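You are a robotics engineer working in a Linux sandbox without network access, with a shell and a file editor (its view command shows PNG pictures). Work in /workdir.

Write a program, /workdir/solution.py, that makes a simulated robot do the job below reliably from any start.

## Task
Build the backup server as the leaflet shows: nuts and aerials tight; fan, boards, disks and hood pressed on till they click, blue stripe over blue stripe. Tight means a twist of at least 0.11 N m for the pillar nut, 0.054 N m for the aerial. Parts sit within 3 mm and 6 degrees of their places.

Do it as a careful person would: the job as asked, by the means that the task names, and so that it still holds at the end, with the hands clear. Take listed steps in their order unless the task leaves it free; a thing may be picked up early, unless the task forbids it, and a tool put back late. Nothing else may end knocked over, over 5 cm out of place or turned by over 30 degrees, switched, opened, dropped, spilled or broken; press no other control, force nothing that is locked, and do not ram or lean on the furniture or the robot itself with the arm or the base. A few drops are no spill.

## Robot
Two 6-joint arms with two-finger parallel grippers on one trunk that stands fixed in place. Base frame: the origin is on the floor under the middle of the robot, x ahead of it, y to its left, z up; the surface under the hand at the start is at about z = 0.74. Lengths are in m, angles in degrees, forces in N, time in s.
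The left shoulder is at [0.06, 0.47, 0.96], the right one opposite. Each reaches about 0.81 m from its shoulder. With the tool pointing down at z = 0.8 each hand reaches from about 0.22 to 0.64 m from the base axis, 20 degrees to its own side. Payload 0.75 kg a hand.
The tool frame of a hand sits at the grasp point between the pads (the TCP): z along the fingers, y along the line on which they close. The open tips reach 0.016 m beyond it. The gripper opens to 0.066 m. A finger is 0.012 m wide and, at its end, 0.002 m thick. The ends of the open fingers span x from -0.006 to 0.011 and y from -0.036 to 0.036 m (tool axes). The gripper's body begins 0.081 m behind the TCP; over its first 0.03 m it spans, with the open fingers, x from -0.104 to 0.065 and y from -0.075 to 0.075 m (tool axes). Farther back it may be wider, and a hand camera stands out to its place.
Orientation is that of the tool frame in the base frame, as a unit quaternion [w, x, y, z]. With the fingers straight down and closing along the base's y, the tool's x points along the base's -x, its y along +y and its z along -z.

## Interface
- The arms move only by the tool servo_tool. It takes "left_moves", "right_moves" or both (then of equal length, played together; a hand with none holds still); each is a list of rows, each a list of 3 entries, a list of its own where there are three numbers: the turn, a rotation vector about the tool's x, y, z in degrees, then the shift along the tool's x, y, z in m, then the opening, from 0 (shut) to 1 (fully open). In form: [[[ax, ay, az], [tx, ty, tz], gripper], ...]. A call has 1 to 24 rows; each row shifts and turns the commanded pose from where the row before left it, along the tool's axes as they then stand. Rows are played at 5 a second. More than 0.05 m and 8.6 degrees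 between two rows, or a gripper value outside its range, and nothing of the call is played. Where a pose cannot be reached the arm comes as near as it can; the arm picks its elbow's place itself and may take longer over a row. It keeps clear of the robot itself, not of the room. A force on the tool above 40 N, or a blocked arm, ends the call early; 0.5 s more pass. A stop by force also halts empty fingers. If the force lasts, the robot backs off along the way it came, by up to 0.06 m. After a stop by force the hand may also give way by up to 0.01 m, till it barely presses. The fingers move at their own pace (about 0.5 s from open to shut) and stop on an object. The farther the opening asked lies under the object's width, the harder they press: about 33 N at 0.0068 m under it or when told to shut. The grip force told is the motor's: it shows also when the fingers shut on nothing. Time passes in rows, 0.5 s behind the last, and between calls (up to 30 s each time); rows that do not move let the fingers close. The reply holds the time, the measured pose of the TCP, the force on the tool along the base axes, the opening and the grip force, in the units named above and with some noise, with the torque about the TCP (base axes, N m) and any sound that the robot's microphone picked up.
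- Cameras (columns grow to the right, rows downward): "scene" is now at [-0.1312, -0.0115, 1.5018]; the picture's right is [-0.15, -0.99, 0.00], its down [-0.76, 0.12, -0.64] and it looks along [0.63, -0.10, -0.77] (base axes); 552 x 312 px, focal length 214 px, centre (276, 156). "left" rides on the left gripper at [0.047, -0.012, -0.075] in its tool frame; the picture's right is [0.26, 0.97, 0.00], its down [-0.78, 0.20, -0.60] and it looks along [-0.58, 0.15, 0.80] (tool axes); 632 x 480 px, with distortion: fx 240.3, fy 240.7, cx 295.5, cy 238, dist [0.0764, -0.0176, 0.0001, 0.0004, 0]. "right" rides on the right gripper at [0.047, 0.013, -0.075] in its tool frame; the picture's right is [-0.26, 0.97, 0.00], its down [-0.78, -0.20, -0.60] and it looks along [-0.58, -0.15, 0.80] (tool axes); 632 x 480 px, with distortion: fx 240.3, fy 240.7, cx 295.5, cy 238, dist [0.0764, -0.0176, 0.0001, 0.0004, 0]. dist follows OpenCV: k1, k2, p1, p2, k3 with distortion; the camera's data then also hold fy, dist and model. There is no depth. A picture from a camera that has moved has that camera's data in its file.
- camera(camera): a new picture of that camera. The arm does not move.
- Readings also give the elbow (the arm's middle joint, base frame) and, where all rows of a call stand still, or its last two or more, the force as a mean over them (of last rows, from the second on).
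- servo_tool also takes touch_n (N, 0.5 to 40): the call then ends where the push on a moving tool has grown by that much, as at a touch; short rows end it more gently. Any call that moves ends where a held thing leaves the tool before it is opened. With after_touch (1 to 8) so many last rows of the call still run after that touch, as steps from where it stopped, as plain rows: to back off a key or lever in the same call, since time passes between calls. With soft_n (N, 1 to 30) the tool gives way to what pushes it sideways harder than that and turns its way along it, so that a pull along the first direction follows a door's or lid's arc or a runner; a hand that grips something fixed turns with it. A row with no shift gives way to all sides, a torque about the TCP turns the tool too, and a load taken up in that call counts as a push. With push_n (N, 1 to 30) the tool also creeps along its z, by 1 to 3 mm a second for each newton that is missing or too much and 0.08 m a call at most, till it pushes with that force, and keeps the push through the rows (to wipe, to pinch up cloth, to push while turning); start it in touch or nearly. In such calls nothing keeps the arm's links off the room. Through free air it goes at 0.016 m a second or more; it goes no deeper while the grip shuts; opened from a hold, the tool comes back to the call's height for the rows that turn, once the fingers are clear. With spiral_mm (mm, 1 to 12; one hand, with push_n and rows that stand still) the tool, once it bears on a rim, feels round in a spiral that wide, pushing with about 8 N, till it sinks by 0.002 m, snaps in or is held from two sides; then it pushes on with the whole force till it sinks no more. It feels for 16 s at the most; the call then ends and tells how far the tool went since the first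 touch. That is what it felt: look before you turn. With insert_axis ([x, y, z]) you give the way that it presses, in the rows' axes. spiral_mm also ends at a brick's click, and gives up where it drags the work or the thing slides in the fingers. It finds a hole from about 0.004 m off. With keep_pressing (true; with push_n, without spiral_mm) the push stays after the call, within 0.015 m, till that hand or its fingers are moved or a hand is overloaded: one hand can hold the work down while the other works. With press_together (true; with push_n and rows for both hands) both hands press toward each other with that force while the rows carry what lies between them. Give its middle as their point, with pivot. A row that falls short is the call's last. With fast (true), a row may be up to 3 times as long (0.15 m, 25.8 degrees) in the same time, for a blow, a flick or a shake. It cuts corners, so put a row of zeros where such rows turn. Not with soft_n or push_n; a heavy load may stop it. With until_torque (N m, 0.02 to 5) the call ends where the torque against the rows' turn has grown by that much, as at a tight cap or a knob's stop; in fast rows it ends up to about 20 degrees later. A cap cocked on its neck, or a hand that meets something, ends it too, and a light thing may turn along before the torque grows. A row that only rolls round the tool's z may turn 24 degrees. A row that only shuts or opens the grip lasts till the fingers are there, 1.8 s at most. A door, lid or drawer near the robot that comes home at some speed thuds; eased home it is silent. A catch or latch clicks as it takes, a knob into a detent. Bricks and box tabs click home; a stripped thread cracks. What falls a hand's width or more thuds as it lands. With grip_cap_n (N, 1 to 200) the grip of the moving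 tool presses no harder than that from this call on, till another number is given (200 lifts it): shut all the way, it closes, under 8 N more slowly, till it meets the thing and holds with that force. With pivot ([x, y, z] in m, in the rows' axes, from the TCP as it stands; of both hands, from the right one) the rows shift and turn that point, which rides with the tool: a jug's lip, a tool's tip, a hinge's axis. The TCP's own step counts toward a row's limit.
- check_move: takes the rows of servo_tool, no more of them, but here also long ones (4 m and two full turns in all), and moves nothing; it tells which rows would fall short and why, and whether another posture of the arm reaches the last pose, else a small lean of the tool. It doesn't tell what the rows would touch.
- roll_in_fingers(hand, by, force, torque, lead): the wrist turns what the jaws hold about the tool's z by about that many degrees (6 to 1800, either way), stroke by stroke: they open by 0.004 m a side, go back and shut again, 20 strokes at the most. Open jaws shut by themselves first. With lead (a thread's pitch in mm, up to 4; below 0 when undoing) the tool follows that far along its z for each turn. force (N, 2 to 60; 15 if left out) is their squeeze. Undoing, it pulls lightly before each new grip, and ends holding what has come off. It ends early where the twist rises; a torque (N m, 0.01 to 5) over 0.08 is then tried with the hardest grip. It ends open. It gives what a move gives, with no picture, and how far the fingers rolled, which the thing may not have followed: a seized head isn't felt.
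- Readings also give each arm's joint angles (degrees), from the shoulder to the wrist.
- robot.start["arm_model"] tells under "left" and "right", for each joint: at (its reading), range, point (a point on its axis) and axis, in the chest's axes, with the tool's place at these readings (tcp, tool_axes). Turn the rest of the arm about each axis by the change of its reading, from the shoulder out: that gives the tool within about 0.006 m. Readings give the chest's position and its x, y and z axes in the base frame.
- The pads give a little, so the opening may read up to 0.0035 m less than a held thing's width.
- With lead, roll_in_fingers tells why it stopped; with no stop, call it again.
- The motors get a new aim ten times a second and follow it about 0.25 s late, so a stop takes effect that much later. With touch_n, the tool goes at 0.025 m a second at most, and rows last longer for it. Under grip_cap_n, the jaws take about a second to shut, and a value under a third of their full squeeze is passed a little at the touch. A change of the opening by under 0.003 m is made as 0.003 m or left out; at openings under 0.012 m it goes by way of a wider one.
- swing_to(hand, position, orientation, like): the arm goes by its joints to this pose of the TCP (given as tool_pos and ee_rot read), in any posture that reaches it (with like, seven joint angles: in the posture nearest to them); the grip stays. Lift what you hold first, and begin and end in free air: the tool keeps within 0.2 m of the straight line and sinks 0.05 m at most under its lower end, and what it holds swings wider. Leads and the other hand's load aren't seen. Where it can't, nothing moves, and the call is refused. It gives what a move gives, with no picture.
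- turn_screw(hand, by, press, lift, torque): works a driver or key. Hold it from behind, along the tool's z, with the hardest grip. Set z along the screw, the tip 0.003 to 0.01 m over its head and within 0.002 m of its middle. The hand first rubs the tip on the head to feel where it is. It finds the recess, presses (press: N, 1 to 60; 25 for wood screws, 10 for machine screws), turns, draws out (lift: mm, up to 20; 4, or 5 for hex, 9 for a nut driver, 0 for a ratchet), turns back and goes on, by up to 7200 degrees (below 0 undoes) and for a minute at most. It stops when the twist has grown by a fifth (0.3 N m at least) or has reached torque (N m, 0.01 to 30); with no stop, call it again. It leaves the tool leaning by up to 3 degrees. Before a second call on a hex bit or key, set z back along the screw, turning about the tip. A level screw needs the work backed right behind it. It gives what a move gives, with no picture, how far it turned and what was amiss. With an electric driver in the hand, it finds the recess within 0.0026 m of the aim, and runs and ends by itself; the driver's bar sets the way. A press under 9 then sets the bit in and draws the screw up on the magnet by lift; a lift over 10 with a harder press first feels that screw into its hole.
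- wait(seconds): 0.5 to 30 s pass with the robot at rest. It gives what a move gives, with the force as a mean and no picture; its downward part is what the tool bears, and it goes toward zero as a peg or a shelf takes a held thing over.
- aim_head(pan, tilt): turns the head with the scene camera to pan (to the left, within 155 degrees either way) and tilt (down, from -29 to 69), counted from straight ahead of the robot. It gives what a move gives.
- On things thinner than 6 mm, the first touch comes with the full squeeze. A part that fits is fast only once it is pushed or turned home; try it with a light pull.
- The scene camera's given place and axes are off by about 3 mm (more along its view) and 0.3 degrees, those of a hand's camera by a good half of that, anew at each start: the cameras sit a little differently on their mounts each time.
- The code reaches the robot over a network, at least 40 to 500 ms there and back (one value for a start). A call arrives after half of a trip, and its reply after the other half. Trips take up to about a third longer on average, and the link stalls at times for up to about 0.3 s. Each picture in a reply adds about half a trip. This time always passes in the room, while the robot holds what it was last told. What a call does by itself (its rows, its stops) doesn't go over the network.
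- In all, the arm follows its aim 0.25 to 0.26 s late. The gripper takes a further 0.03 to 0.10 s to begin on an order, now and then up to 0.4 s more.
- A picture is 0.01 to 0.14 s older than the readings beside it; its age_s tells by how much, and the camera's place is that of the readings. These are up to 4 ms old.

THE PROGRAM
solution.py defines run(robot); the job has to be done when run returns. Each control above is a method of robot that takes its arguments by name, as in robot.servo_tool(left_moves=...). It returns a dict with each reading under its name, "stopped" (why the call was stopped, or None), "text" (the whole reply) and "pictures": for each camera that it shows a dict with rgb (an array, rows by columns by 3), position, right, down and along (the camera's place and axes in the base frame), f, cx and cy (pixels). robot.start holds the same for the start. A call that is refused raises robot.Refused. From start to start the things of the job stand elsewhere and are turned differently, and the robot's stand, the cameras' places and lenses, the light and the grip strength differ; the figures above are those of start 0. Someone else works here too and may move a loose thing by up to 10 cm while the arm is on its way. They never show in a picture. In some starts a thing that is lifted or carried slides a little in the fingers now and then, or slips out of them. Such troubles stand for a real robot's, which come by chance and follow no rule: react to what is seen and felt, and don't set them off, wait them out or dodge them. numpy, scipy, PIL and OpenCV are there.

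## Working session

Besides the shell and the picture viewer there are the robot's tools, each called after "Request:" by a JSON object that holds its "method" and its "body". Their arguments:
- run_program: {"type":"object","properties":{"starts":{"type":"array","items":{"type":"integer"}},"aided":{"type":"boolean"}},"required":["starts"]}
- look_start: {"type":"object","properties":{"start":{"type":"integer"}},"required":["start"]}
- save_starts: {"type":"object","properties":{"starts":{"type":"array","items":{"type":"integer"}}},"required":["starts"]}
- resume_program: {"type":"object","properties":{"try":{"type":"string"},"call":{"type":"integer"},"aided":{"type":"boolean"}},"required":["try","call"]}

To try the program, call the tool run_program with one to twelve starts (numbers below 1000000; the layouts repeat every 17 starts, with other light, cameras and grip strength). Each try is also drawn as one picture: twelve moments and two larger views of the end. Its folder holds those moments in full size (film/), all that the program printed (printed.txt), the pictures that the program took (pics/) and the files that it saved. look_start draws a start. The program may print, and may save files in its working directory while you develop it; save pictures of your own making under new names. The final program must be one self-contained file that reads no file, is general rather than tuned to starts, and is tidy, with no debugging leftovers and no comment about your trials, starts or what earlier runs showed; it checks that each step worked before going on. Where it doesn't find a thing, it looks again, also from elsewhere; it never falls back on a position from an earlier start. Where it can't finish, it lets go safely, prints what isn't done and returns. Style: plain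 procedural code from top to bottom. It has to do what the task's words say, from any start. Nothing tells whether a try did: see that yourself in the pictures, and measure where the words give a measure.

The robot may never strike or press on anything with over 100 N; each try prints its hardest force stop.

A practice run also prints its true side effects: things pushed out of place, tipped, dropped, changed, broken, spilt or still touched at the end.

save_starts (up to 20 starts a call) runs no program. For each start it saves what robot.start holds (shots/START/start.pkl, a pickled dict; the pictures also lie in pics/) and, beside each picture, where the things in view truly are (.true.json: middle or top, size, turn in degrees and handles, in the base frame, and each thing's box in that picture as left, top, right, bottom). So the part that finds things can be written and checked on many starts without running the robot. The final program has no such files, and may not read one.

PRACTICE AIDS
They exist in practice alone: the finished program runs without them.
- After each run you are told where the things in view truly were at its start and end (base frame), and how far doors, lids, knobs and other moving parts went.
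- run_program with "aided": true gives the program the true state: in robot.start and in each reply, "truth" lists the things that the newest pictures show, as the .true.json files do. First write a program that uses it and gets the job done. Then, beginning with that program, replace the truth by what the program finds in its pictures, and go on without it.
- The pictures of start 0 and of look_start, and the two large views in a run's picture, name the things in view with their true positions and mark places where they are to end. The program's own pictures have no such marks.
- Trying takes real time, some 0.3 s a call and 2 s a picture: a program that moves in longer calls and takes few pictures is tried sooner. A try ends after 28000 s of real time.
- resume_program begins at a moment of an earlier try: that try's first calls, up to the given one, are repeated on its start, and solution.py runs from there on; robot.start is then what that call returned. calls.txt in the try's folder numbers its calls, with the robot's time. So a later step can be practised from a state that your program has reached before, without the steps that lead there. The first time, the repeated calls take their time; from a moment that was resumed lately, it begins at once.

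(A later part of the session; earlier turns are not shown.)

```bash
cd /workdir; cat src/45_looking.py src/47_search.py
```

```text
# ---------------------------------------------------------------- looking

def take_view(hand):
    view = make_view(listen(SESSION["robot"].camera(camera=hand))["pictures"][hand])
    view.update(hand=hand, width=ARMS[hand]["width"], joints=joints_for(hand, view["told"] @ inverse(MOUNTS[hand])))
    ARMS[hand]["joints"] = view["joints"]
    stand_at(hand, view["joints"])
    return view


def eyes_on(point, dips, distances):
    """Camera poses all round a point, from which it shows clear of the fingers. Dips count in degrees from straight up."""
    return np.array([frame(p=point) @ bearing @ spin(Y, dip * DEG) @ shift(z=-distance) @ twirl @ spin(X, -20 * DEG)
                     for bearing in spins(18) for dip in dips for distance in distances for twirl in spins(8)])


def recall(view):
    """Puts the hand, in thought, where it was when it took this view."""
    stand_at(view["hand"], view["joints"])
    return view


def back_to_now():
    for hand in HANDS:
        stand_at(hand, ARMS[hand]["joints"])


def fingers_of(hand, width):
    return [(FINGERS[side], pose_of(hand) @ shift(y=side * width / 2)) for side in SIDES]


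def bodies_before(hand, but=None):
    """All known things, the gap before the table, and the other hand if it is at work, with their poses."""
    worker = other(hand)
    return ([(shape_of(name), pose_of(name)) for name in THINGS if name in NODES and name != but]
            + [(FLOOR, shift(SESSION.get("near", 0.18), 0, TABLE_Z))]
            + (fingers_of(worker, ARMS[worker]["width"]) + [(HAND_BODY, pose_of(worker))] if held_by(worker) else []))


def bodies_in(view, but=None):
    """The hand's own fingers and all that is before them, with their poses in the camera's frame."""
    eye = inverse(pose_of(view["hand"] + " camera"))
    return [(shape, eye @ pose) for shape, pose in fingers_of(view["hand"], view["width"]) + bodies_before(view["hand"], but)]


def take_in(view, name, fit, floor):
    """Lets the filter learn from a fit, but never more than `floor` allows."""
    soften = np.linalg.inv(np.eye(6) + fit["told"] @ floor)
    learn(view["hand"] + " camera", name, soften @ fit["told"], soften @ (fit["told"] + fit["trust"]) @ fit["twist"])


def finger_edges(view, pose):
    """Points on those outlines of the two fingers that stand dark against what lies behind them."""
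    tip, heel = np.array([8.54, 0.05, 16.66]), np.array([-1.85, 0.05, 16.66])
    lines = ((tip, heel, np.linspace(0.25, 0.75, 5)), (heel, np.array([-23.14, 5.72, -45]), np.linspace(0.04, 0.85, 30)),
             (tip, np.array([19.95, 30.21, -45]), np.linspace(0.04, 0.45, 30)))
    points = np.vstack([a + np.outer(shares, b - a) for a, b, shares in lines]) * MM + Y * view["width"] / 2
    steps = np.vstack([np.tile(unit(b - a), (len(shares), 1)) for a, b, shares in lines]) * MM
    points, steps, inside = (np.vstack([v * (1, side, 1) for side in SIDES]) for v in (points, steps, 0 * points + points.mean(0)))
    edges = dict(points=points, steps=steps, signed=np.ones(len(points), bool))
    pixels, normals = edge_pixels(view, edges, pose)
    outward = np.sign(((pixels - project(view, apply(pose, inside))) * normals).sum(1))
    return dict(edges, change=np.outer(outward, (150.0, 150, 150)))


def look_at_fingers(view):
    """The empty fingers tell how the camera sits on its mount."""
    hand = view["hand"]
    pose, doubt = between(hand + " camera", hand), doubt_between(hand + " camera", hand)
    edges, trust = finger_edges(view, pose), np.linalg.inv(doubt)
    twist, told, share = settle_twist(view, edges, pose, likely_twists(view, edges, pose, doubt, 1)[0], trust, 3)
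    if share > 0.5:
        take_in(view, hand, dict(twist=twist, told=told, trust=trust), spread(0.3, 0.3))


def calibrate(views):
    """Looks at each hand's fingers before the brightest background that its views offer."""
    for hand in HANDS:
        own = [view for view in views if view["hand"] == hand]
        merged = dict(own[-1], image=np.max([view["image"] for view in own], axis=0))
        merged.pop("slopes", None)
        look_at_fingers(recall(merged))


def fit_thing(view, name, extra=0):
    camera = view["hand"] + " camera"
    doubt = doubt_between(camera, name) + spread(0.05, 0.05) + extra
    shaded = name == "case" and holder_of("hood") and norm(between("case", "hood")[:2, 3]) < 0.05
    shape = SHAPES["shaded case"] if shaded else shape_of(name)
    return fit_shape(view, shape, between(camera, name), doubt, bodies_in(view, name), pose_of(camera)[2, :3])


def notice(view, name, shifted=np.zeros((6, 6)), mover=None, least=0.42):
    """Looks for a thing where it should be, or within the doubt `shifted` by which it or `mover` may have gone.

    Gives the share of its edges that show: 0 if it is not there, None if this view cannot tell.
    """
    fit = fit_thing(view, name, shifted)
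    if fit is None:
        return None
    if fit["share"] < (least if shifted.any() else 0.22 if root_of(name) in SESSION["dim"] else 0.33) or fit["surprise"] > 6:
        return 0
    shape = shape_of(name)
    loosen(mover or name, shifted)
    take_in(view, name, fit, spread_about(frame(p=fit["edges"]["points"].mean(0)), 0.12, 0.012 / norm(shape["high"] - shape["low"])))
    return fit["share"]


def face_of(name):
    """What shows of a thing: of the closed case, that is the hood."""
    return "hood" if name == "case" and in_place("hood") else name


def creep(shifts, turns):
    """The doubt that comes of a thing sliding on the table."""
    return spread((shifts, shifts, 0.1), (0.1, 0.1, turns))


def slip(hand, shifts, turns):
    """The doubt that comes of the held part sliding between the pads."""
    return spread_about(ARMS[hand]["grip"]["pads"], (shifts, 0.03, shifts), (0.1, turns, 0.1))


def shown(view, name):
    """How large a thing stands in a view, counting only what is not hidden."""
    eye, shape = inverse(pose_of(recall(view)["hand"] + " camera")), shape_of(name)
    probes = np.array([(x, y, 0.8) for x in np.linspace(0, 1, 4) for y in np.linspace(0, 1, 4)])
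    points = apply(eye @ pose_of(name), shape["low"] + (shape["high"] - shape["low"]) * probes)
    clear = in_picture(view, project(view, points)) & (points[:, 2] > 0.02)
    others = bodies_in(view, name)[:len(FINGERS) if name in HOLDERS else None]
    clear &= cast(points / points[:, 2:], others, eye[:3, 2])[0] > points[:, 2]
    return clear.mean() ** 2 * max(-unit(points.mean(0)) @ eye[:3, 2], 0) / norm(points.mean(0))


def make_sure(view, name):
    """Learns from a view where a thing is, and what it rides on. Breaks off if they are gone."""
    root = root_of(name)
    face = face_of(root)
    share = notice(view, face)
    for far in ((3, 2), (8, 4)):
        share = notice(view, face, creep(*far), root) or 0 if share == 0 else share
    if root in LARGE and share and share < 0.5:
        notice(view, face, creep(10, 0.3), root, share + 0.12)
    seen = [share] + ([notice(view, face_of(name))] if face_of(name) != face and (share != 0 or kind_of(name) not in EDGE_ON) else [])
    if 0 in seen and (not any(seen) or root in HOLDERS and support(view, name) < 0.12):
        lose(root)


def look(hand, *names):
    """Takes a picture and learns from it where the held part and these things are."""
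    view, held = take_view(hand), held_by(hand)
    if held is None:
        look_at_fingers(view)
    elif kind_of(held) not in EDGE_ON:
        loosen(held, slip(hand, 0.25, 0.25))
        if notice(view, held) == 0:
            notice(view, held, slip(hand, 4, 9))
    for name in names:
        make_sure(view, name)
    return view


def look_round(view, but=None):
    """Checks that the other things in plain view are still in their places."""
    for name in THINGS:
        if name in NODES and NODES[name]["parent"] is None and name not in SESSION["dim"] | {but}:
            if shown(view, face_of(name)) > 3:
                make_sure(view, name)


# ---------------------------------------------------------------- searching the table

CELL = 3 * MM
CELLS = np.stack(np.meshgrid(np.arange(0.14, 0.72, CELL), np.arange(-0.45, 0.60, CELL), indexing="ij"), -1)
LYING = {"nut": at(-20, 0, 4.46) @ spin(Y, 82.3 * DEG), "aerial": at(-40, 0, 7.1) @ spin(Y, 91.8 * DEG)}
# The colour that gives a thing away, the height at which it shows (mm), and the turns that its patch leaves open.
SIGNS = {"case": ("board", 10, (0, 180)), "hood": ("hood", 86, (0, 180)), "card holder": ("wood", 14, (0, 180)),
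         "peg holder": ("wood", 14, (0, 180)), "fan": ("red", 10, (0, 22, 45, 67)), "nut": ("brass", 8, (0, 180)),
         "heat sink": ("fins", 20, (0, 22, 45, 67, 90, 112, 135, 157)),
         "aerial": ("black", 8, (0, 180))}


def rests_of(name):
    """The ways in which a thing may rest on the table."""
    return ([LYING[kind_of(name)]] if kind_of(name) in LYING else []) + [np.eye(4)]


def tint(rgb):
    """Redness, blueness and brightness, as logarithms against the table's colour."""
    level = np.log((np.asarray(rgb, np.float32) + 8) / (np.array(LOOKS["table"][0], np.float32) + 8))
    return np.stack([level[..., 0] - level[..., 1], level[..., 2] - level[..., 1], level[..., 1]], -1)


def likeness(view, look):
    """How much each pixel looks like this material, from 0 to 1."""
    if "tint" not in view:
        view["tint"] = tint(view["image"] / view["gain"].astype(np.float32))
    aim = tint(LOOKS[{"fins": "table", "black": "soot"}.get(look, look)][0])
    colour, strength = view["tint"][..., :2], norm(aim[:2])
    if strength < 0.2:
        off = (view["tint"] - aim) / (0.07 + 0.1 * strength, 0.07 + 0.1 * strength, {"table": 0.5, "hood": 0.3, "black": 0.45}.get(look, 0.7))
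    else:
        along, across = colour @ aim[:2] / strength, colour @ (aim[1], -aim[0]) / strength
        off = np.dstack([np.log(np.maximum(along, 1e-3) / strength) / (0.45 if look == "wood" else 0.75),
                         np.arctan2(across, along) / 0.25, (view["tint"][..., 2] - aim[2]) / 0.8])
    like = np.exp(-0.5 * (np.square(np.square(off))).sum(-1)).astype(np.float32)
    if look == "fins":
        grey = np.log(view["rgb"].mean(-1, dtype=np.float32) + 20)
        stripes = cv2.medianBlur(cv2.blur(np.abs(grey - cv2.medianBlur(grey, 5)), (3, 3)), 5)
        like = cv2.blur(like, (5, 5)) * np.clip(stripes / 0.04 - 0.5, 0, 1)
    return like


def camera_of(view):
    node = NODES[view["hand"]]
    return tool_pose(view["hand"], view["joints"] + node["offsets"]) @ NODES[view["hand"] + " camera"]["pose"]


def table_map(views, look, height, but=None):
    """For each cell of the table, the best likeness that any view shows at this height over it.

    Fingers and shaded walls are black too, so for that look only cells count that nothing known hides.
    """
    points = np.dstack([CELLS, np.full(CELLS.shape[:2], TABLE_Z + height)])
    best = np.zeros(CELLS.shape[:2], np.float32)
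    for view in views:
        seen = apply(inverse(camera_of(view)), points)
        pixels = project(view, seen)
        shows = in_picture(view, pixels) & (seen[..., 2] > 0.05)
        if look == "black":
            shows &= SESSION["bare"] > 0.012
            shows[shows] = cast(seen[shows] / seen[shows, 2:], bodies_in(recall(view), but), Z)[0] > seen[shows, 2]
            shows = cv2.erode(shows.astype(np.uint8), np.ones((3, 3)))
        best = np.maximum(best, sample(likeness(view, look), pixels) * shows)
    return best


def stencil(shape, rest, look):
    """The thing from above: positive where it has this look, negative on a band round that patch."""
    size = int(np.abs(apply(rest, [shape["low"], shape["high"]])).max() * 1.5 / CELL + 7)
    inside = np.zeros((2 * size + 1, 2 * size + 1), np.uint8)
    for solid in [solid for solid in shape["solids"] if solid["look"] == look or solid["seen"] == 1]:
        outline = apply(rest, solid_corners(solid))[:, 1::-1] / CELL + size
        cv2.fillConvexPoly(inside, cv2.convexHull(np.round(outline * 16).astype(np.int32)), int(solid["look"] == look), shift=4)
    outer = cv2.fillConvexPoly(inside.copy(), cv2.convexHull(cv2.findNonZero(inside)), 1)
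    band = cv2.dilate(outer, np.ones((11, 11))) - cv2.dilate(outer, np.ones((3, 3)))
    return (inside / inside.sum() - band / band.sum()).astype(np.float32)


def likely_places(name, views, rest, count):
    """The poses on the table at which the views show the most of the thing's colour."""
    look, height, turns = SIGNS[kind_of(name)]
    found = table_map(views, look, height * MM, name)
    for thing in THINGS:
        if thing in NODES and not rides_on(thing, name) and pose_of(thing)[2, 3] < TABLE_Z + 0.05:
            if SIGNS.get(kind_of(thing), ("",))[0] == look or kind_of(thing) in ("hood", "disk"):
                found[covered(thing, CELL)] = 0
    if kind_of(name) == "aerial":
        found += covered("hood", 0) * table_map(views, look, pose_of("hood")[2, 3] - TABLE_Z + (86 + height) * MM, name)
    kernel = stencil(shape_of(name), rest, look)
    yaws = np.arange(0, 360 if name == "case" else 180, 5 if len(turns) < 3 else 30)
    middle = (len(kernel) // 2,) * 2
    scores = np.array([cv2.filter2D(found, -1, cv2.warpAffine(kernel, cv2.getRotationMatrix2D(middle, float(yaw), 1), kernel.shape),
                                    borderType=cv2.BORDER_CONSTANT) for yaw in yaws])
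    best, places = scores.max(0), []
    while len(places) < count and best.max() > 0.15:
        cell = np.unravel_index(best.argmax(), best.shape)
        places.append([flat(*CELLS[cell], (yaws[scores[:, cell[0], cell[1]].argmax()] + extra) * DEG) for extra in turns])
        best[norm(CELLS - CELLS[cell]) < 0.025] = 0
    return places


def best_first(views, name):
    worth = [shown(view, name) for view in views]
    return [views[i] for i in np.argsort(worth)[::-1] if worth[i] > 0.05 * max(worth)]


def support(view, name):
    """The share of a thing's edges that the view shows at their places."""
    eye = inverse(pose_of(recall(view)["hand"] + " camera"))
    pose = eye @ pose_of(name)
    edges = visible_edges(view, shape_of(name), pose, bodies_in(view), eye[:3, 2])
    if len(edges["points"]) < 8:
        return 0.25
    find_edges(view, edges, pose, 4)
    return edge_misfit(view, edges, pose, 2.5)[1].mean()


def stands_out(view, name):
    """From 0 to 1, how well the view's colours bear out a rod, which has too few edges, or the processor's grey lid."""
    eye = inverse(pose_of(recall(view)["hand"] + " camera"))
    if name == "processor":
        lid = project(view, apply(eye @ pose_of(name), 10 * MM * circle(8) + shape_of(name)["high"] * Z))
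        return min(1.5 * (norm(tint(sample(view["image"], lid[None])[0] / view["gain"])[:, :2]) < 0.25).mean(), 1)
    if kind_of(name) not in RODS:
        return 1.0
    points = apply(eye @ pose_of(name), np.outer(np.linspace(0.1, 0.9, 12), shape_of(name)["high"] * Z)[:, None] + 2 * MM * circle(4))
    points = points.reshape(-1, 3)
    (depth, there, _), (behind, gone, _) = (cast(points / points[:, 2:], bodies_in(view, but), eye[:3, 2]) for but in (None, name))
< truncated lines 302-317 >
...stored_in(name):
        note(part, name, STORES[part][1], spread((0.5, 0.5, 0.2), 1.0))


def on_top(name, place, rest):
    """The place, lifted till the thing lies on what is there."""
    lifted = frame(p=np.outer(np.arange(0, 0.11, 2 * MM), Z)) @ place
    return lifted[(clearance(lifted @ rest, balls_of(name), [name], table=False) > -1.5 * MM).argmax()]


def credit(name):
    """How credible a thing is where it is noted: not at all where its twin is, and less where the fingers have missed it."""
    if any(kind_of(twin) == kind_of(name) and norm(between(twin, name)[:3, 3]) < 8 * MM
           for twin in THINGS if twin in NODES and twin != name):
        return 0
    return 0.75 ** sum(missed == name and norm(place - pose_of(name)[:3, 3]) < 0.012 for missed, place in SESSION["misses"])


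def trial_places(name, views, rest):
    """Fits a thing at its likely places. Gives each one that a view bears out, with its score."""
    trials, turns = [], 3 if name in LARGE else 9
    for places in likely_places(name, views, rest, 3):
        if name not in LARGE:
            tops = [on_top(name, place, rest) for place in places]
            places = [top for top in tops if top[2, 3] > TABLE_Z + 4 * MM] + places
        lay(name, places[0], rest, 4, turns)
        for view in best_first(views, name)[:1 if name in LARGE else 2]:
            for place in places:
                lay(name, place, rest, 4, turns)
                fit = fit_thing(recall(view), name)
                if fit is not None and fit["share"] > 0.3:
                    NODES[name]["pose"] = pose_of(view["hand"] + " camera") @ fit["pose"]
                    shares = [fit["share"]] + [support(view, part) for part in stored_in(name)]
                    score = np.mean(shares) * (1 - 5 / len(fit["edges"]["points"])) * stands_out(view, name)
                    trials += [(score * credit(name), place, rest, turns)] if score > 0.36 and credit(name) else []
        if trials and max(trial[0] for trial in trials) > 0.62:
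            break
    return trials


def search(name, views, rests):
    """Looks for a thing anywhere on the table, resting in one of these ways, and notes it. False if no view shows it."""
    before = beliefs()
    trials = [trial for rest in rests for trial in trial_places(name, views, rest)]
    if not trials:
        believe(*before)
        return False
    place, rest, turns = max(trials, key=lambda trial: trial[0])[1:]
    lay(name, place, rest, 4, turns)
    for view in best_first(views, name):
        notice(recall(view), name)
    return True


def ground(name):
    """Takes in that a loose part touches what lies under it."""
    drops = np.arange(10, -18, -0.25) * MM
    gaps = clearance(frame(p=np.outer(drops, Z)) @ pose_of(name), balls_of(name), [name])
    clear = gaps > min(gaps[0] - 0.1 * MM, 0)
    if not clear.all():
        level = frame(pose_of(name)[:3, :3].T)
        insist(None, name, above(pose_of(name), drops[clear.argmin()]), spread_about(level, (50, 50, 0.4), 90))


def think_again(views):
    """Goes through the views once more from the present estimate, which is now near enough for every fit."""
    DOUBT[:] = 0
    for hand in HANDS:
        loosen(hand, WOBBLE)
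        loosen(hand + " camera", MOUNT_DOUBT)
        loosen(hand + " joints", 0.15 * OFFSETS_DOUBT)
    calibrate(views)
    found = [name for name in THINGS if name in NODES and NODES[name]["parent"] is None]
    for name in found:
        rest = rests_of(name)[0]
        lay(name, pose_of(name) @ inverse(rest), rest, 4, 3)
    for name in found:
        for view in best_first(views, name):
            notice(recall(view), name)
        if kind_of(name) in RODS:
            ground(name)


def distance_from(cells):
    return cv2.distanceTransform((~cells).astype(np.uint8), cv2.DIST_L2, 5) * CELL


def covered(name, margin, pose=None):
    """The cells of the table that lie under a thing or within this margin of it."""
    shape, pose = shape_of(name), pose_of(name) if pose is None else pose
    corners = apply(pose, shape["low"] + (shape["high"] - shape["low"]) * np.array(list(np.ndindex(2, 2, 2))))
    cells = np.zeros(CELLS.shape[:2], np.uint8)
    cv2.fillConvexPoly(cells, cv2.convexHull(np.round((corners[:, :2] - CELLS[0, 0])[:, ::-1] / CELL).astype(np.int32)), 1)
    return distance_from(cells > 0) <= margin


def map_the_table(views):
    """Notes for each cell how far it is from the table's edges and from things that are no part of the job."""
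    bare = table_map(views, "table", 0) > 0.3
    under = np.any([covered(name, 0) for name in THINGS], axis=0)
    rows, columns = np.flatnonzero(under.any(1)), np.flatnonzero(under.any(0))
    SESSION["far"] = CELLS[rows[-1], 0, 0] + 0.01
    bare |= np.any([covered(name, 0.045 if name == "hood" else 0.02) for name in THINGS], axis=0)
    near = np.flatnonzero(bare[:, columns[0]:columns[-1]].mean(1) > 0.75)[0]
    SESSION["near"] = CELLS[near, 0, 0]
    bare[:near] = bare[rows[-1] + 4:] = bare[:, :max(columns[0] - 3, 0)] = False
    bare = cv2.medianBlur(bare.astype(np.uint8), 5)
    SESSION["bare"] = cv2.distanceTransform(np.pad(bare, 1), cv2.DIST_L2, 5)[1:-1, 1:-1] * CELL


def camera_at(x, y, z, tip, swivel):
    """A hand's camera that looks down, tipped forward and swivelled by so many degrees."""
    return frame(turn(Z, swivel * DEG) @ turn(Y, -tip * DEG) @ np.array([[0, 1, 0], [1, 0, 0], [0, 0, -1]]), (x, y, z))


LOOKOUTS = ({"left": ((0.30, 0.13, 1.09, 22, 0), (0.31, 0.10, 1.12, 48, -10), (0.33, 0.33, 1.12, 50, 5), (0.29, 0.32, 1.13, 28, 0)),
             "right": ((0.30, -0.13, 1.09, 20, 0), (0.28, -0.06, 1.12, 38, 10), (0.34, -0.14, 1.12, 52, 0))},
            {"left": ((0.42, 0.19, 1.08, 38, -30), (0.47, 0.32, 1.08, 34, 0), (0.29, 0.05, 1.08, 24, -20), (0.38, 0.46, 1.10, 25, 0)),
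             "right": ((0.42, -0.19, 1.08, 38, 30), (0.47, -0.33, 1.08, 32, 10), (0.30, -0.30, 1.08, 15, 0))})


def views_from(lookouts):
    views = []
    for hand in HANDS:
        if held_by(hand) != "hood":
            park(other(hand))
            if not held_by(hand):
                set_width(hand, FULL_WIDTH)
            for lookout in lookouts[hand]:
                travel(hand, joints_for(hand, camera_at(*lookout) @ inverse(MOUNTS[hand])))
                views.append(take_view(hand))
            park(hand)
    return views


def first_survey():
    """Finds all that the job needs, and maps the table."""
    views = []
    for lookouts in LOOKOUTS:
        views += views_from(lookouts)
        calibrate(views)
        missing = [name for name in LARGE + ("fan", "heat sink", "nut 1", "nut 2")
                   if name not in NODES and not search(name, views, rests_of(name)[:1])]
        if not missing:
            think_again(views)
            map_the_table(views)
        back_to_now()
        if not missing:
            return
    raise Trouble("not found: " + ", ".join(missing))


def still_near(name, views):
    """Looks for a thing within a few centimetres of where it was."""
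    face = face_of(name)
    return any([notice(recall(view), face, creep(shifts, shifts / 2), name)
                for view, shifts in zip(best_first(views, face), (8, 2, 2))])


def sits_on_seat(name):
    """True if a part stands on its seat, whether fast or not."""
    offs = np.array([to_twist(pose) for pose in inverse(SEATS[name][1]) @ between(SEATS[name][0], name) @ seat_turns(name)])
    return norm(offs * (1, 1, 0.5, 0.02, 0.02, 0.01)).min() < 3.5 * MM


def find_large(name, views):
    """Notes where the views show the case, the hood or a holder that has gone astray. False if they do not."""
    if name in HOLDERS and search(name, views, rests_of(name)) or name in NODES and still_near(name, views):
        return True
    if face_of(name) == name:
        return search(name, views, rests_of(name))
    seat = SEATS["hood"][1]
    if not search("hood", views, [seat]):
        return False
    note("case", None, pose_of("hood") @ inverse(seat), creep(2, 1))
    note("hood", "case", seat, spread(0.2, 0.1))
    return True


def haunts(name):
    """Where a part may be (parent, pose, doubt): where it was, where it was taken from, and on its seat.

    The processor has no colour that gives it away, so it is also tried all round those places.
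    """
    base, seat = SEATS[name]
    nodes = [node for node in (NODES.get(name), SESSION["origins"].get(name)) if node]
    if name in SESSION["origins"] and (base == "case" or in_place(base)):
        nodes.append(dict(parent=base, pose=seat @ shift(z=2 * MM)))
    places = [(node["parent"], node["pose"], spread(2, 3)) for node in nodes]
    if name == "processor":
        ends, spots = np.array([(pose_of(parent) @ pose)[:2, 3] for parent, pose, _ in places]), CELLS[::12, ::12].reshape(-1, 2)
        near = (norm(spots[:, None] - ends).mean(1) < norm(ends - ends.mean(0)).mean() + 0.08) & (SESSION["bare"][::12, ::12].ravel() > 0)
        places += [(None, on_top(name, flat(*spot, 0), np.eye(4)), spread((8, 8, 1), (0.5, 0.5, 18))) for spot in spots[near]]
    return places


def evidence(name, views):
    """How well these views bear out a part where it is noted."""
    return np.mean([support(view, name) * stands_out(view, name) for view in views] or 0)


def sightings(name, views):
    """What the views suggest about a part that has gone astray, as scores with beliefs, the best first."""
    before, trials = beliefs(), []
    for haunt in haunts(name) + [None]:
        if haunt:
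            note(name, *haunt)
            found = any([notice(recall(view), name) for view in best_first(views, name)[:2]])
        else:
            found = kind_of(name) in SIGNS and search(name, views, rests_of(name))
        trials += [(evidence(name, best_first(views, name)[:2]) * credit(name), beliefs())] if found else []
        believe(*before)
    rest = rests_of(name)[0]
    for places in likely_places(name, views, rest, 2) if kind_of(name) in SIGNS else ():
        lay(name, on_top(name, places[0], rest), rest, 4, 9)
        trials.append((0.3 * credit(name), beliefs()))
        believe(*before)
    return sorted([trial for trial in trials if trial[0] > 0.2], key=lambda trial: -trial[0])


def middle_of(name):
    return frame(p=(shape_of(name)["low"] + shape_of(name)["high"]) / 2)


def close_views(name):
    """Looks at a loose part from near by, from three sides."""
    back_to_now()
    point, views = (pose_of(name) @ middle_of(name))[:3, 3], []
    eyes = eyes_on(point, (140, 155), (0.15, 0.2))
    rays, bodies = eyes[:, :3, 3] - point, [(shape, shift(*-point) @ pose) for shape, pose in bodies_before("left", name)]
    costs = 8 * norm(rays) + 3 * (cast(rays, bodies, Z)[0] < 1) + np.zeros((2, 1))
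    for h, hand in enumerate(HANDS):
        tools = eyes @ inverse(MOUNTS[hand])
        costs[h] += ease(hand, tools) + np.where((clearance(tools, hand_balls(FULL_WIDTH)) < 0.025) | bool(held_by(hand)), np.inf, 0)
    while len(views) < 3 and np.isfinite(costs.min()):
        h, i = np.unravel_index(costs.argmin(), costs.shape)
        park(HANDS[1 - h])
        set_width(HANDS[h], FULL_WIDTH)
        travel(HANDS[h], readings_for(HANDS[h], eyes[i] @ inverse(MOUNTS[HANDS[h]])))
        views.append(look(HANDS[h]))
        for thing in LARGE:
            if shown(views[-1], face_of(thing)) > 1:
                notice(views[-1], face_of(thing))
        costs += 2 * np.exp(-(norm(unit(rays) - unit(rays[i])) / 0.6) ** 2)
    return views


def tumbles(name):
    """Ways in which a part may lie about its present middle: a rod along any axis, anything else tilted."""
    middle, is_rod = middle_of(name), kind_of(name) in RODS
    swings = [bearing @ spin(Y, tilt * DEG) @ inverse(bearing) for tilt in np.arange(0, 181 if is_rod else 46, 22.5 if is_rod else 15)
              for bearing in spins(1 + int(14 * np.sin(tilt * DEG)))]
    twirls = spin(Z, np.array([0] if is_rod else [0, 22, 45, 67] + [90, 112, 135, 157] * (name == "heat sink")) * DEG)
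    return (pose_of(name) @ middle @ np.array(swings)[:, None] @ twirls @ inverse(middle)).reshape(-1, 4, 4)


def examine(name, views):
    """Finds from close views how a part lies that may have landed on something. False if they do not bear it out."""
    before, trials, doubt = beliefs(), [], spread_about(middle_of(name), 4, 7)
    for pose in tumbles(name) if views else ():
        note(name, None, pose, doubt)
        fit = fit_thing(recall(views[0]), name)
        trials += [(fit["share"], pose_of(views[0]["hand"] + " camera") @ fit["pose"])] if fit else []
    results = []
    for _, pose in sorted(trials, key=lambda trial: -trial[0])[:12]:
        believe(*before)
        note(name, None, pose, doubt)
        for view in views:
            notice(recall(view), name)
        results.append((evidence(name, views), beliefs()))
    score, belief = max(results, key=lambda result: result[0], default=(0, before))
    believe(*belief)
    return score > 0.3


def find_small(name, views):
    """Notes where a part is that has gone astray. False if it is nowhere to be seen."""
    before, base = beliefs(), SEATS[name][0]
    for score, belief in sightings(name, views)[:3]:
        believe(*belief)
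        seated = base in NODES and sits_on_seat(name)
        if not seated and NODES[name]["parent"] in (None, base):
            attach(name, None)
            ground(name)
        place = pose_of(name)[:3, 3]
        plain = seated or NODES[name]["parent"] or clearance(pose_of(name), balls_of(name), [name], table=False) > 5 * MM
        if score > 0.4 and plain or kind_of(name) not in EDGE_ON and credit(name) > 0.7 and examine(name, close_views(name)):
            if base in NODES and sits_on_seat(name):
                attach(name, base)
            SESSION["origins"].setdefault(name, dict(NODES[name]))
            return True
        SESSION["misses"].append((name, place))
    believe(*before)
    return False


def find_strays():
    """Looks all over the table for the things that have gone astray."""
    views = []
    for lookouts in LOOKOUTS:
        if not SESSION["astray"]:
            return
        views += views_from(lookouts)
        for name in LARGE:
            if name not in SESSION["astray"] and NODES[name]["parent"] is None:
                still_near(name, views)
        for name in sorted(SESSION["astray"], key=lambda name: (name not in LARGE, THINGS.index(name))):
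            was = pose_of(name)[:3, 3] if name in NODES else np.zeros(3)
            if (find_large if name in LARGE else find_small)(name, views):
                SESSION["astray"].remove(name)
                if norm(pose_of(name)[:3, 3] - was) < 5 * MM and name not in [missed for missed, _ in SESSION["misses"]]:
                    SESSION["dim"].add(name)
        back_to_now()
    if SESSION["astray"]:
        raise Trouble("nowhere to be seen: " + ", ".join(SESSION["astray"]))
```

```bash
cd /workdir; cat src/70_fitting.py src/80_job.py
```

```text
# ---------------------------------------------------------------- fitting a held part

# How far over its seat a part first meets what guides it (mm).
ENTRIES = {"processor": 3.5, "heat sink": 11, "nut": 6.8, "fan": 3.6, "wireless card": 7.1, "memory": 7.1, "disk": 17.1,
           "hood": 10.9, "aerial": 6.8}
# How far over its seat a part may still be when it rests on its catch (mm).
CATCHES = {"disk": 2.8, "hood": 3.3}
# How far a rod sinks over its stud before the thread takes it (mm).
STEPS = {"nut": 2.8, "aerial": 3.9}
CLICKING = ("fan", "wireless card", "memory", "disk", "hood")
# The twist that counts as tight (N m). The aerial needs less, but the wrist's friction can feign that much.
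TIGHT = {"nut": 0.11, "aerial": 0.1}
STROKE = 155 * DEG


def choose_seat(hand, name):
    """Of the turns with which the held part fits its seat, the easiest for this hand, in the frame of what takes it."""
    base, seat = SEATS[name]
    seats = seat @ seat_turns(name)
    costs = grip_costs(name, pose_of(base) @ seats, [grip is ARMS[hand]["grip"] for grip in GRIPS[kind_of(name)]])
    costs = costs[:, HANDS.index(hand)].min(1)
    if kind_of(name) in RODS:
        costs += 0.3 * readings_for(hand, pose_of(base) @ seats @ ARMS[hand]["grip"]["pose"])[:, 5]
    return seats[costs.argmin()]


def off_seat(name, seat):
    """The twist from a part's seat to the part."""
    return to_twist(inverse(seat) @ between(SEATS[name][0], name))


def over(hand, seat, height):
    """The joint readings at which the held part is this high over its seat."""
    return holding(hand, pose_of(SEATS[held_by(hand)][0]) @ seat @ shift(z=height))


def side_view(hand):
    """The joint readings at which the other hand's camera best sees the held part from the side, or None."""
    name, watcher = held_by(hand), other(hand)
    points = apply(pose_of(name), balls_of(name)[:, :3])
    points = points[points[:, 2] < points[:, 2].min() + 0.035]
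    eyes = eyes_on(points.mean(0), (118, 130), (0.2, 0.25, 0.3))
    tools = eyes @ inverse(MOUNTS[watcher])
    joints = readings_for(watcher, tools)
    aside = (tools[:, 1, 3] - pose_of(hand)[1, 3]) * np.sign(SHOULDERS[watcher][1])
    best, most = None, 0
    for i in np.flatnonzero((joint_room(joints) > 6 * DEG) & (aside > 0.05) & (tools[:, 2, 2] < -0.25)):
        if gap_to_other(watcher, tools[i:i + 1])[0] > 0.035 and clearance(tools[i], hand_balls(FULL_WIDTH), [watcher]) > 0.02:
            eye = inverse(eyes[i])
            seen = apply(eye, points)
            bodies = [(shape, eye @ pose) for shape, pose in bodies_before(watcher, name)]
            clear = (cast(seen / seen[:, 2:], bodies, eye[:3, 2])[0] > seen[:, 2]).mean()
            worth = clear * (0.4 + abs(eyes[i, :3, 2] @ pose_of(hand)[:3, 1])) * (2 - tools[i, 2, 2]) / norm(seen.mean(0))
            if worth > most and path_clearance(watcher, [ARMS[watcher]["joints"], joints[i]]) > 0.01:
                best, most = joints[i], worth
    return best


def watch(hand):
    """Learns from the other hand's camera how the held part stands to its seat."""
    name, watcher, joints = held_by(hand), other(hand), side_view(hand)
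    if joints is not None:
        set_width(watcher, FULL_WIDTH)
        travel(watcher, joints)
        view = look(watcher, SEATS[name][0])
        any(notice(view, name, slip(hand, *far)) for far in ([(1.5, 2)] if name == "hood" else [(3, 5), (5, 14)]))
        park(watcher)


def line_up(hand, seat, height, watched):
    """Holds the part this high over its seat, going by pictures that show both. The hood hides its seat from its own hand."""
    name = held_by(hand)
    bases = [] if name == "hood" else [SEATS[name][0]]
    park(other(hand))
    travel(hand, raised(hand, over(hand, seat, height), 0.03))
    loosen("case", creep(0.5, 0.3))
    look(hand, *bases)
    if watched or name == "hood":
        watch(hand)
    move(hand, [over(hand, seat, height + 3 * MM)], 6 * MM, free=kind_of(name) not in EDGE_ON)
    look(hand, *bases)
    settle(hand, over(hand, seat, height), 1.0 * MM)


def push_down(hand, seat, height, force, rows=3):
    """Brings the held part to this height over its seat, pushing straight down with this force. Gives where it got to."""
    glide(hand, over(hand, seat, min(height, off_seat(held_by(hand), seat)[2] - 1 * MM)), rows, force)
    return off_seat(held_by(hand), seat)


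def tipped(name, seat):
    """True if a card has gone aside as it does when one corner is caught and it turns between the pads."""
    return kind_of(name) in EDGE_ON and norm(off_seat(name, seat)[:2]) > 4 * MM


def follow_down(hand, seat):
    """Lets a part that has found its guide slide down it. True if it comes near its seat."""
    name = held_by(hand)
    near, height = CATCHES.get(kind_of(name), 3.8) * MM, off_seat(name, seat)[2]
    for force in (3, 3, 3, 5, 8):
        if height > near - 1 * MM and not clicked():
            before, height = height, push_down(hand, seat, max(height - 5 * MM, 0), force)[2]
            if not clicked() and (height > max(before - 1.5 * MM, near + 2.5 * MM) or tipped(name, seat)):
                return False
    return height < near or clicked()


def hover(hand, seat, height):
    """Lifts the held part straight up to this height, and only then brings it over this seat."""
    name = held_by(hand)
    if off_seat(name, seat)[2] < height - 1 * MM:
        glide(hand, raised(hand, ARMS[hand]["joints"], height - off_seat(name, seat)[2]), 4)
    settle(hand, over(hand, seat, height), 0.8 * MM, kind_of(name) not in EDGE_ON)


def trial_shift(hand, lap, attempt):
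    """Where a part is tried: first at its seat, then a card to and fro along its slot and anything else round about."""
    if kind_of(held_by(hand)) in EDGE_ON:
        way = np.cross(ARMS[hand]["grip"]["pads"][:3, 1], Z) * (-1) ** (lap + attempt)
    else:
        way = turn(Z, (attempt * 120 + lap * 60) * DEG) @ X
    return way * (1.6 + 0.45 * lap) * MM * (attempt > 0)


def touch_down(hand, seat, spot):
    """Lowers the held part by way of this spot in its seat's frame till it sinks no more. Gives the spot at which it stands."""
    for step in range(5):
        push_down(hand, seat @ shift(*spot[:2]), spot[2] - 1.5 * MM, 2, 3 if step else 5)
        before, spot = spot, off_seat(held_by(hand), seat)[:3]
        if step and spot[2] > before[2] - 0.6 * MM:
            break
    return spot


def feel_for_stud(hand, seat, lap):
    """Sets the held rod on its stud well off the middle, then tries places till it sinks by a step. Gives the seat as felt, or None."""
    entry, step, spots = ENTRIES[kind_of(held_by(hand))] * MM, STEPS[kind_of(held_by(hand))] * MM, []
    aims = [turn(Z, 2.4 * lap) @ Y * 3.4 * MM] + [trial_shift(hand, lap, attempt) for attempt in range(4)]
    while aims:
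        aim, level = aims.pop(0), max([entry] + [spot[2] for spot in spots])
        hover(hand, seat @ shift(*aim), level + 4.5 * MM)
        spots.append(touch_down(hand, seat, aim + level * Z))
        top = max(spot[2] for spot in spots)
        sunk = [spot for spot in spots if abs(top - spot[2] - step) < 0.75 * MM and norm(spot[:2]) < 4.5 * MM]
        if sunk and sunk[-1] is spots[-1]:
            return seat @ shift(*spots[-1][:2], top - entry)
        if sunk and len(spots) < 5:
            aims.insert(0, sunk[-1] * (1, 1, 0))
    hover(hand, seat, level + 4.5 * MM)
    return None


def feel_for_guide(hand, seat, lap):
    """Touches the held part down lightly, each time a little elsewhere, till it slides in. Gives the seat as felt, or None."""
    name = held_by(hand)
    entry, drift = ENTRIES[kind_of(name)] * MM, np.zeros(3)
    for attempt in range(3):
        aim = seat @ shift(*trial_shift(hand, lap, attempt))
        if attempt:
            hover(hand, aim @ shift(*-drift), max(entry, off[2]) + 2.5 * MM)
        off = push_down(hand, aim @ shift(*-drift), entry - 3.5 * MM, 2 * (entry < 10 * MM), 5)[:3] - drift
        felt, aside = aim @ shift(*off[:2]), norm(off_seat(name, seat)[:2])
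        if off[2] < entry - 1.3 * MM and (name != "fan" or aside < 2 * MM) and follow_down(hand, felt):
            return felt
        if tipped(name, felt) or off_seat(name, seat)[2] < entry - 7 * MM:
            break
        drift += 0.4 * np.clip(off, -3 * MM, 3 * MM) * (1, 1, 0)
    hover(hand, seat, max(entry, off[2]) + 2.5 * MM)
    if kind_of(name) in EDGE_ON:
        square_up(hand)
    return None


def enter(hand, seat, again):
    """Brings the held part into what guides it to its seat. Gives the seat as it was felt."""
    name = held_by(hand)
    SESSION["heard"], is_rod = "", kind_of(name) in RODS
    for lap in range(4):
        line_up(hand, seat, (ENTRIES[kind_of(name)] + (5 if is_rod else 3)) * MM, lap > 0 or again)
        felt = (feel_for_stud if is_rod else feel_for_guide)(hand, seat, lap)
        if felt is not None:
            return felt
    raise Trouble("the " + name + " does not go in")


def clicked():
    return "snap" in SESSION["heard"] or "click" in SESSION["heard"]


def stands_proud(name, seat):
    """True if a part lies beside its seat or has a corner up."""
    points = balls_of(name)[:, :3]
    gaps = apply(inverse(seat) @ between(SEATS[name][0], name), points) - points
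    return gaps[:, 2].max() > 1.2 * MM or norm(gaps[:, :2]).max() > 3.5 * MM


def press_home(hand, seat, felt):
    """Pushes the held part home and lets it go."""
    name = held_by(hand)
    base, clicks = SEATS[name][0], kind_of(name) in CLICKING
    for forces in ((9, 14, 19, 24), (14, 24, 29, 33)) if clicks else ((5,),):
        for force in forces:
            if not clicked() and not tipped(name, felt):
                push_down(hand, felt, 0, force)
        if clicks and not clicked():
            glide(hand, over(hand, felt, off_seat(name, felt)[2] + 3 * MM), 4)
    if not (clicked() if clicks else off_seat(name, felt)[2] < 2.5 * MM):
        if kind_of(name) in EDGE_ON:
            square_up(hand)
        raise Trouble("the " + name + " does not go home")
    let_go(hand, base)
    note(name, base, seat, spread(0.3, 0.3))
    rise(hand, 0.03)
    view = look(hand, base)
    if not clicks and notice(view, name, spread(1.5, 2)) and stands_proud(name, seat):
        attach(name, None)
        raise Trouble("the " + name + " is off its seat")
    note(name, base, seat, spread(0.3, 0.3))


def twist_on(hand):
    """The torque against a roll to the right, as the motors tell it."""
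    return -ARMS[hand]["torque"] @ pose_of(hand)[:3, 2]


def lasting_twist(hand, idle, least):
    """Rolls on in small steps while the twist beyond `idle` stays over `least`. Gives the twists that it read."""
    twists = [twist_on(hand)]
    while len(twists) < 10 and np.mean(twists) - idle > least:
        roll(hand, ARMS[hand]["aim"][5] + 2.5 * DEG)
        twists.append(twist_on(hand))
    return twists


def take_again(hand, name):
    """Opens the hand, turns it back and closes it on a rod that stands on its stud. Gives the wrist's own friction."""
    grip = ARMS[hand]["grip"]
    roll(hand, -STROKE, grip["opening"])
    friction = -twist_on(hand)
    loosen(root_of(name), creep(1, 1))
    look(hand, SEATS[name][0])
    goals = readings_for(hand, pose_of(name) @ spins(72) @ grip["pose"] @ shift(-0.7 * MM))
    settle(hand, goals[np.abs(goals[:, 5] + STROKE).argmin()], 1.0 * MM)
    close_on(hand, name, grip)
    relax(hand)
    return friction


def screw_home(hand):
    """Turns a rod down its thread, stroke by stroke, till the pads slip on it with a twist that is tight."""
    name = held_by(hand)
    (base, seat), tight, idle = SEATS[name], TIGHT[kind_of(name)], [0.05] * 3
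    relax(hand)
    note(name, base, seat @ shift(z=1.5 * MM), spread(0.1, 0.1))
    for _ in range(16):
        idle.append(take_again(hand, name))
        for end in np.linspace(-STROKE, STROKE - 20 * DEG, 5)[1:]:
            roll(hand, end)
            twists = lasting_twist(hand, np.mean(idle), 0.5 * tight + 0.01)
            if len(twists) == 10:
                break
            idle += twists
        if len(twists) == 10 and np.mean(twists[1:]) - np.mean(idle) > tight:
            relax(hand)
            set_width(hand, ARMS[hand]["grip"]["opening"])
            note(name, base, seat, spread(0.1, 0.1))
            back_off(hand, name)
            return
    raise Trouble("the " + name + " does not get tight")


def take_in_place(name):
    """Grips a part that is on its seat but not yet fast; a rod is gripped along its axis. Gives the hand."""
    poses, grips = stances(name)[0], GRIPS[kind_of(name)]
    costs = grip_costs(name, poses, [grip["fits"] and not (kind_of(name) in RODS and grip["lean"]) for grip in grips])
    if not np.isfinite(costs.min()):
        raise OutOfReach("the " + name + " is out of reach")
    stance, h, g = np.unravel_index(costs.argmin(), costs.shape)
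    pick(HANDS[h], name, poses[stance], grips[g])
    return HANDS[h]


def start_thread(hand, seat):
    """Gives a rod on its stud the first turns. A leaning hand cannot turn it, and leaves it there."""
    name = held_by(hand)
    depth = (ENTRIES[kind_of(name)] - STEPS[kind_of(name)]) * MM
    if not any(push_down(hand, seat, depth - 0.5 * MM, force)[2] < depth + 0.7 * MM for force in (0, 2, 4, 6)):
        raise Trouble("the " + name + " does not stay on its stud")
    if not ARMS[hand]["grip"]["lean"]:
        roll(hand, STROKE)
        return
    let_go(hand, SEATS[name][0])
    note(name, SEATS[name][0], SEATS[name][1] @ shift(z=2 * MM), spread(0.3, 0.3))
    back_off(hand, name)


def fit(name):
    """Brings a part to its seat and makes it fast there."""
    if not in_place(name):
        again = bool(holder_of(name))
        hand = fetch(name)
        seat = choose_seat(hand, name)
        felt = enter(hand, seat, again)
        if kind_of(name) in RODS:
            start_thread(hand, felt)
    if in_place(name):
        SESSION["heard"], seat = "", between(SEATS[name][0], name)
        felt = seat
        hand = take_in_place(name)
    if kind_of(name) in RODS:
        screw_home(hand)
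    else:
        press_home(hand, seat, felt)


# ---------------------------------------------------------------- the job

def step_back():
    """After a step has gone wrong: frees the hands of what is fixed and lifts them clear."""
    for hand in HANDS:
        if held_by(hand) == "case":
            release_case(hand)
        if not held_by(hand) and ARMS[hand]["opening"] == 0:
            set_width(hand, ARMS[hand]["width"] + 0.01)
        if clearance(pose_of(hand), moving_balls(hand), [hand]) < 0.015:
            rise(hand, 0.04)


def build_in(name):
    """Fits one part, trying anew when something goes wrong. True if it is home."""
    names, stuck = list(SEATS)[list(SEATS).index(name):], False
    for attempt in range(10):
        try:
            if attempt:
                step_back()
            find_strays()
            if attempt and holder_of(name) and kind_of(name) not in EDGE_ON + LARGE:
                ARMS[holder_of(name)]["grip"]["cost"] += 0.3
                set_down(name)
            if stuck:
                bring_case([name] + names, 3)
            elif not in_place(name) and not holder_of(name):
                if name == "processor" or work_costs(pose_of("case")[None], [name])[0] > 2.5:
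                    bring_case(names)
            fit(name)
            return True
        except Exception as trouble:
            print("Setback with the " + name + ":", trouble)
            stuck = isinstance(trouble, OutOfReach) and not stuck
    return False


def lower_and_open(hand):
    """Lets go of a part where it is, as low as it will go."""
    for _ in range(30):
        if clearance(pose_of(hand), moving_balls(hand), [hand]) > 6 * MM:
            glide(hand, raised(hand, ARMS[hand]["joints"], -8 * MM), 2)
    let_go(hand, None)
    rise(hand, 0.05)


def withdraw():
    """Leaves the hands empty and clear of the work."""
    for hand in HANDS:
        for step in (step_back, lambda: held_by(hand) and set_down(held_by(hand)),
                     lambda: held_by(hand) and lower_and_open(hand), lambda: park(hand)):
            try:
                step()
            except Exception as trouble:
                print("Setback in withdrawing:", trouble)


def run(robot):
    wake_arms(robot)
    undone = list(SEATS)
    try:
        first_survey()
        while undone and build_in(undone[0]):
            del undone[0]
    except Exception as trouble:
        print("Cannot begin:", trouble)
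    withdraw()
    print("Not done: " + ", ".join(undone) if undone else "The server is built.")
```

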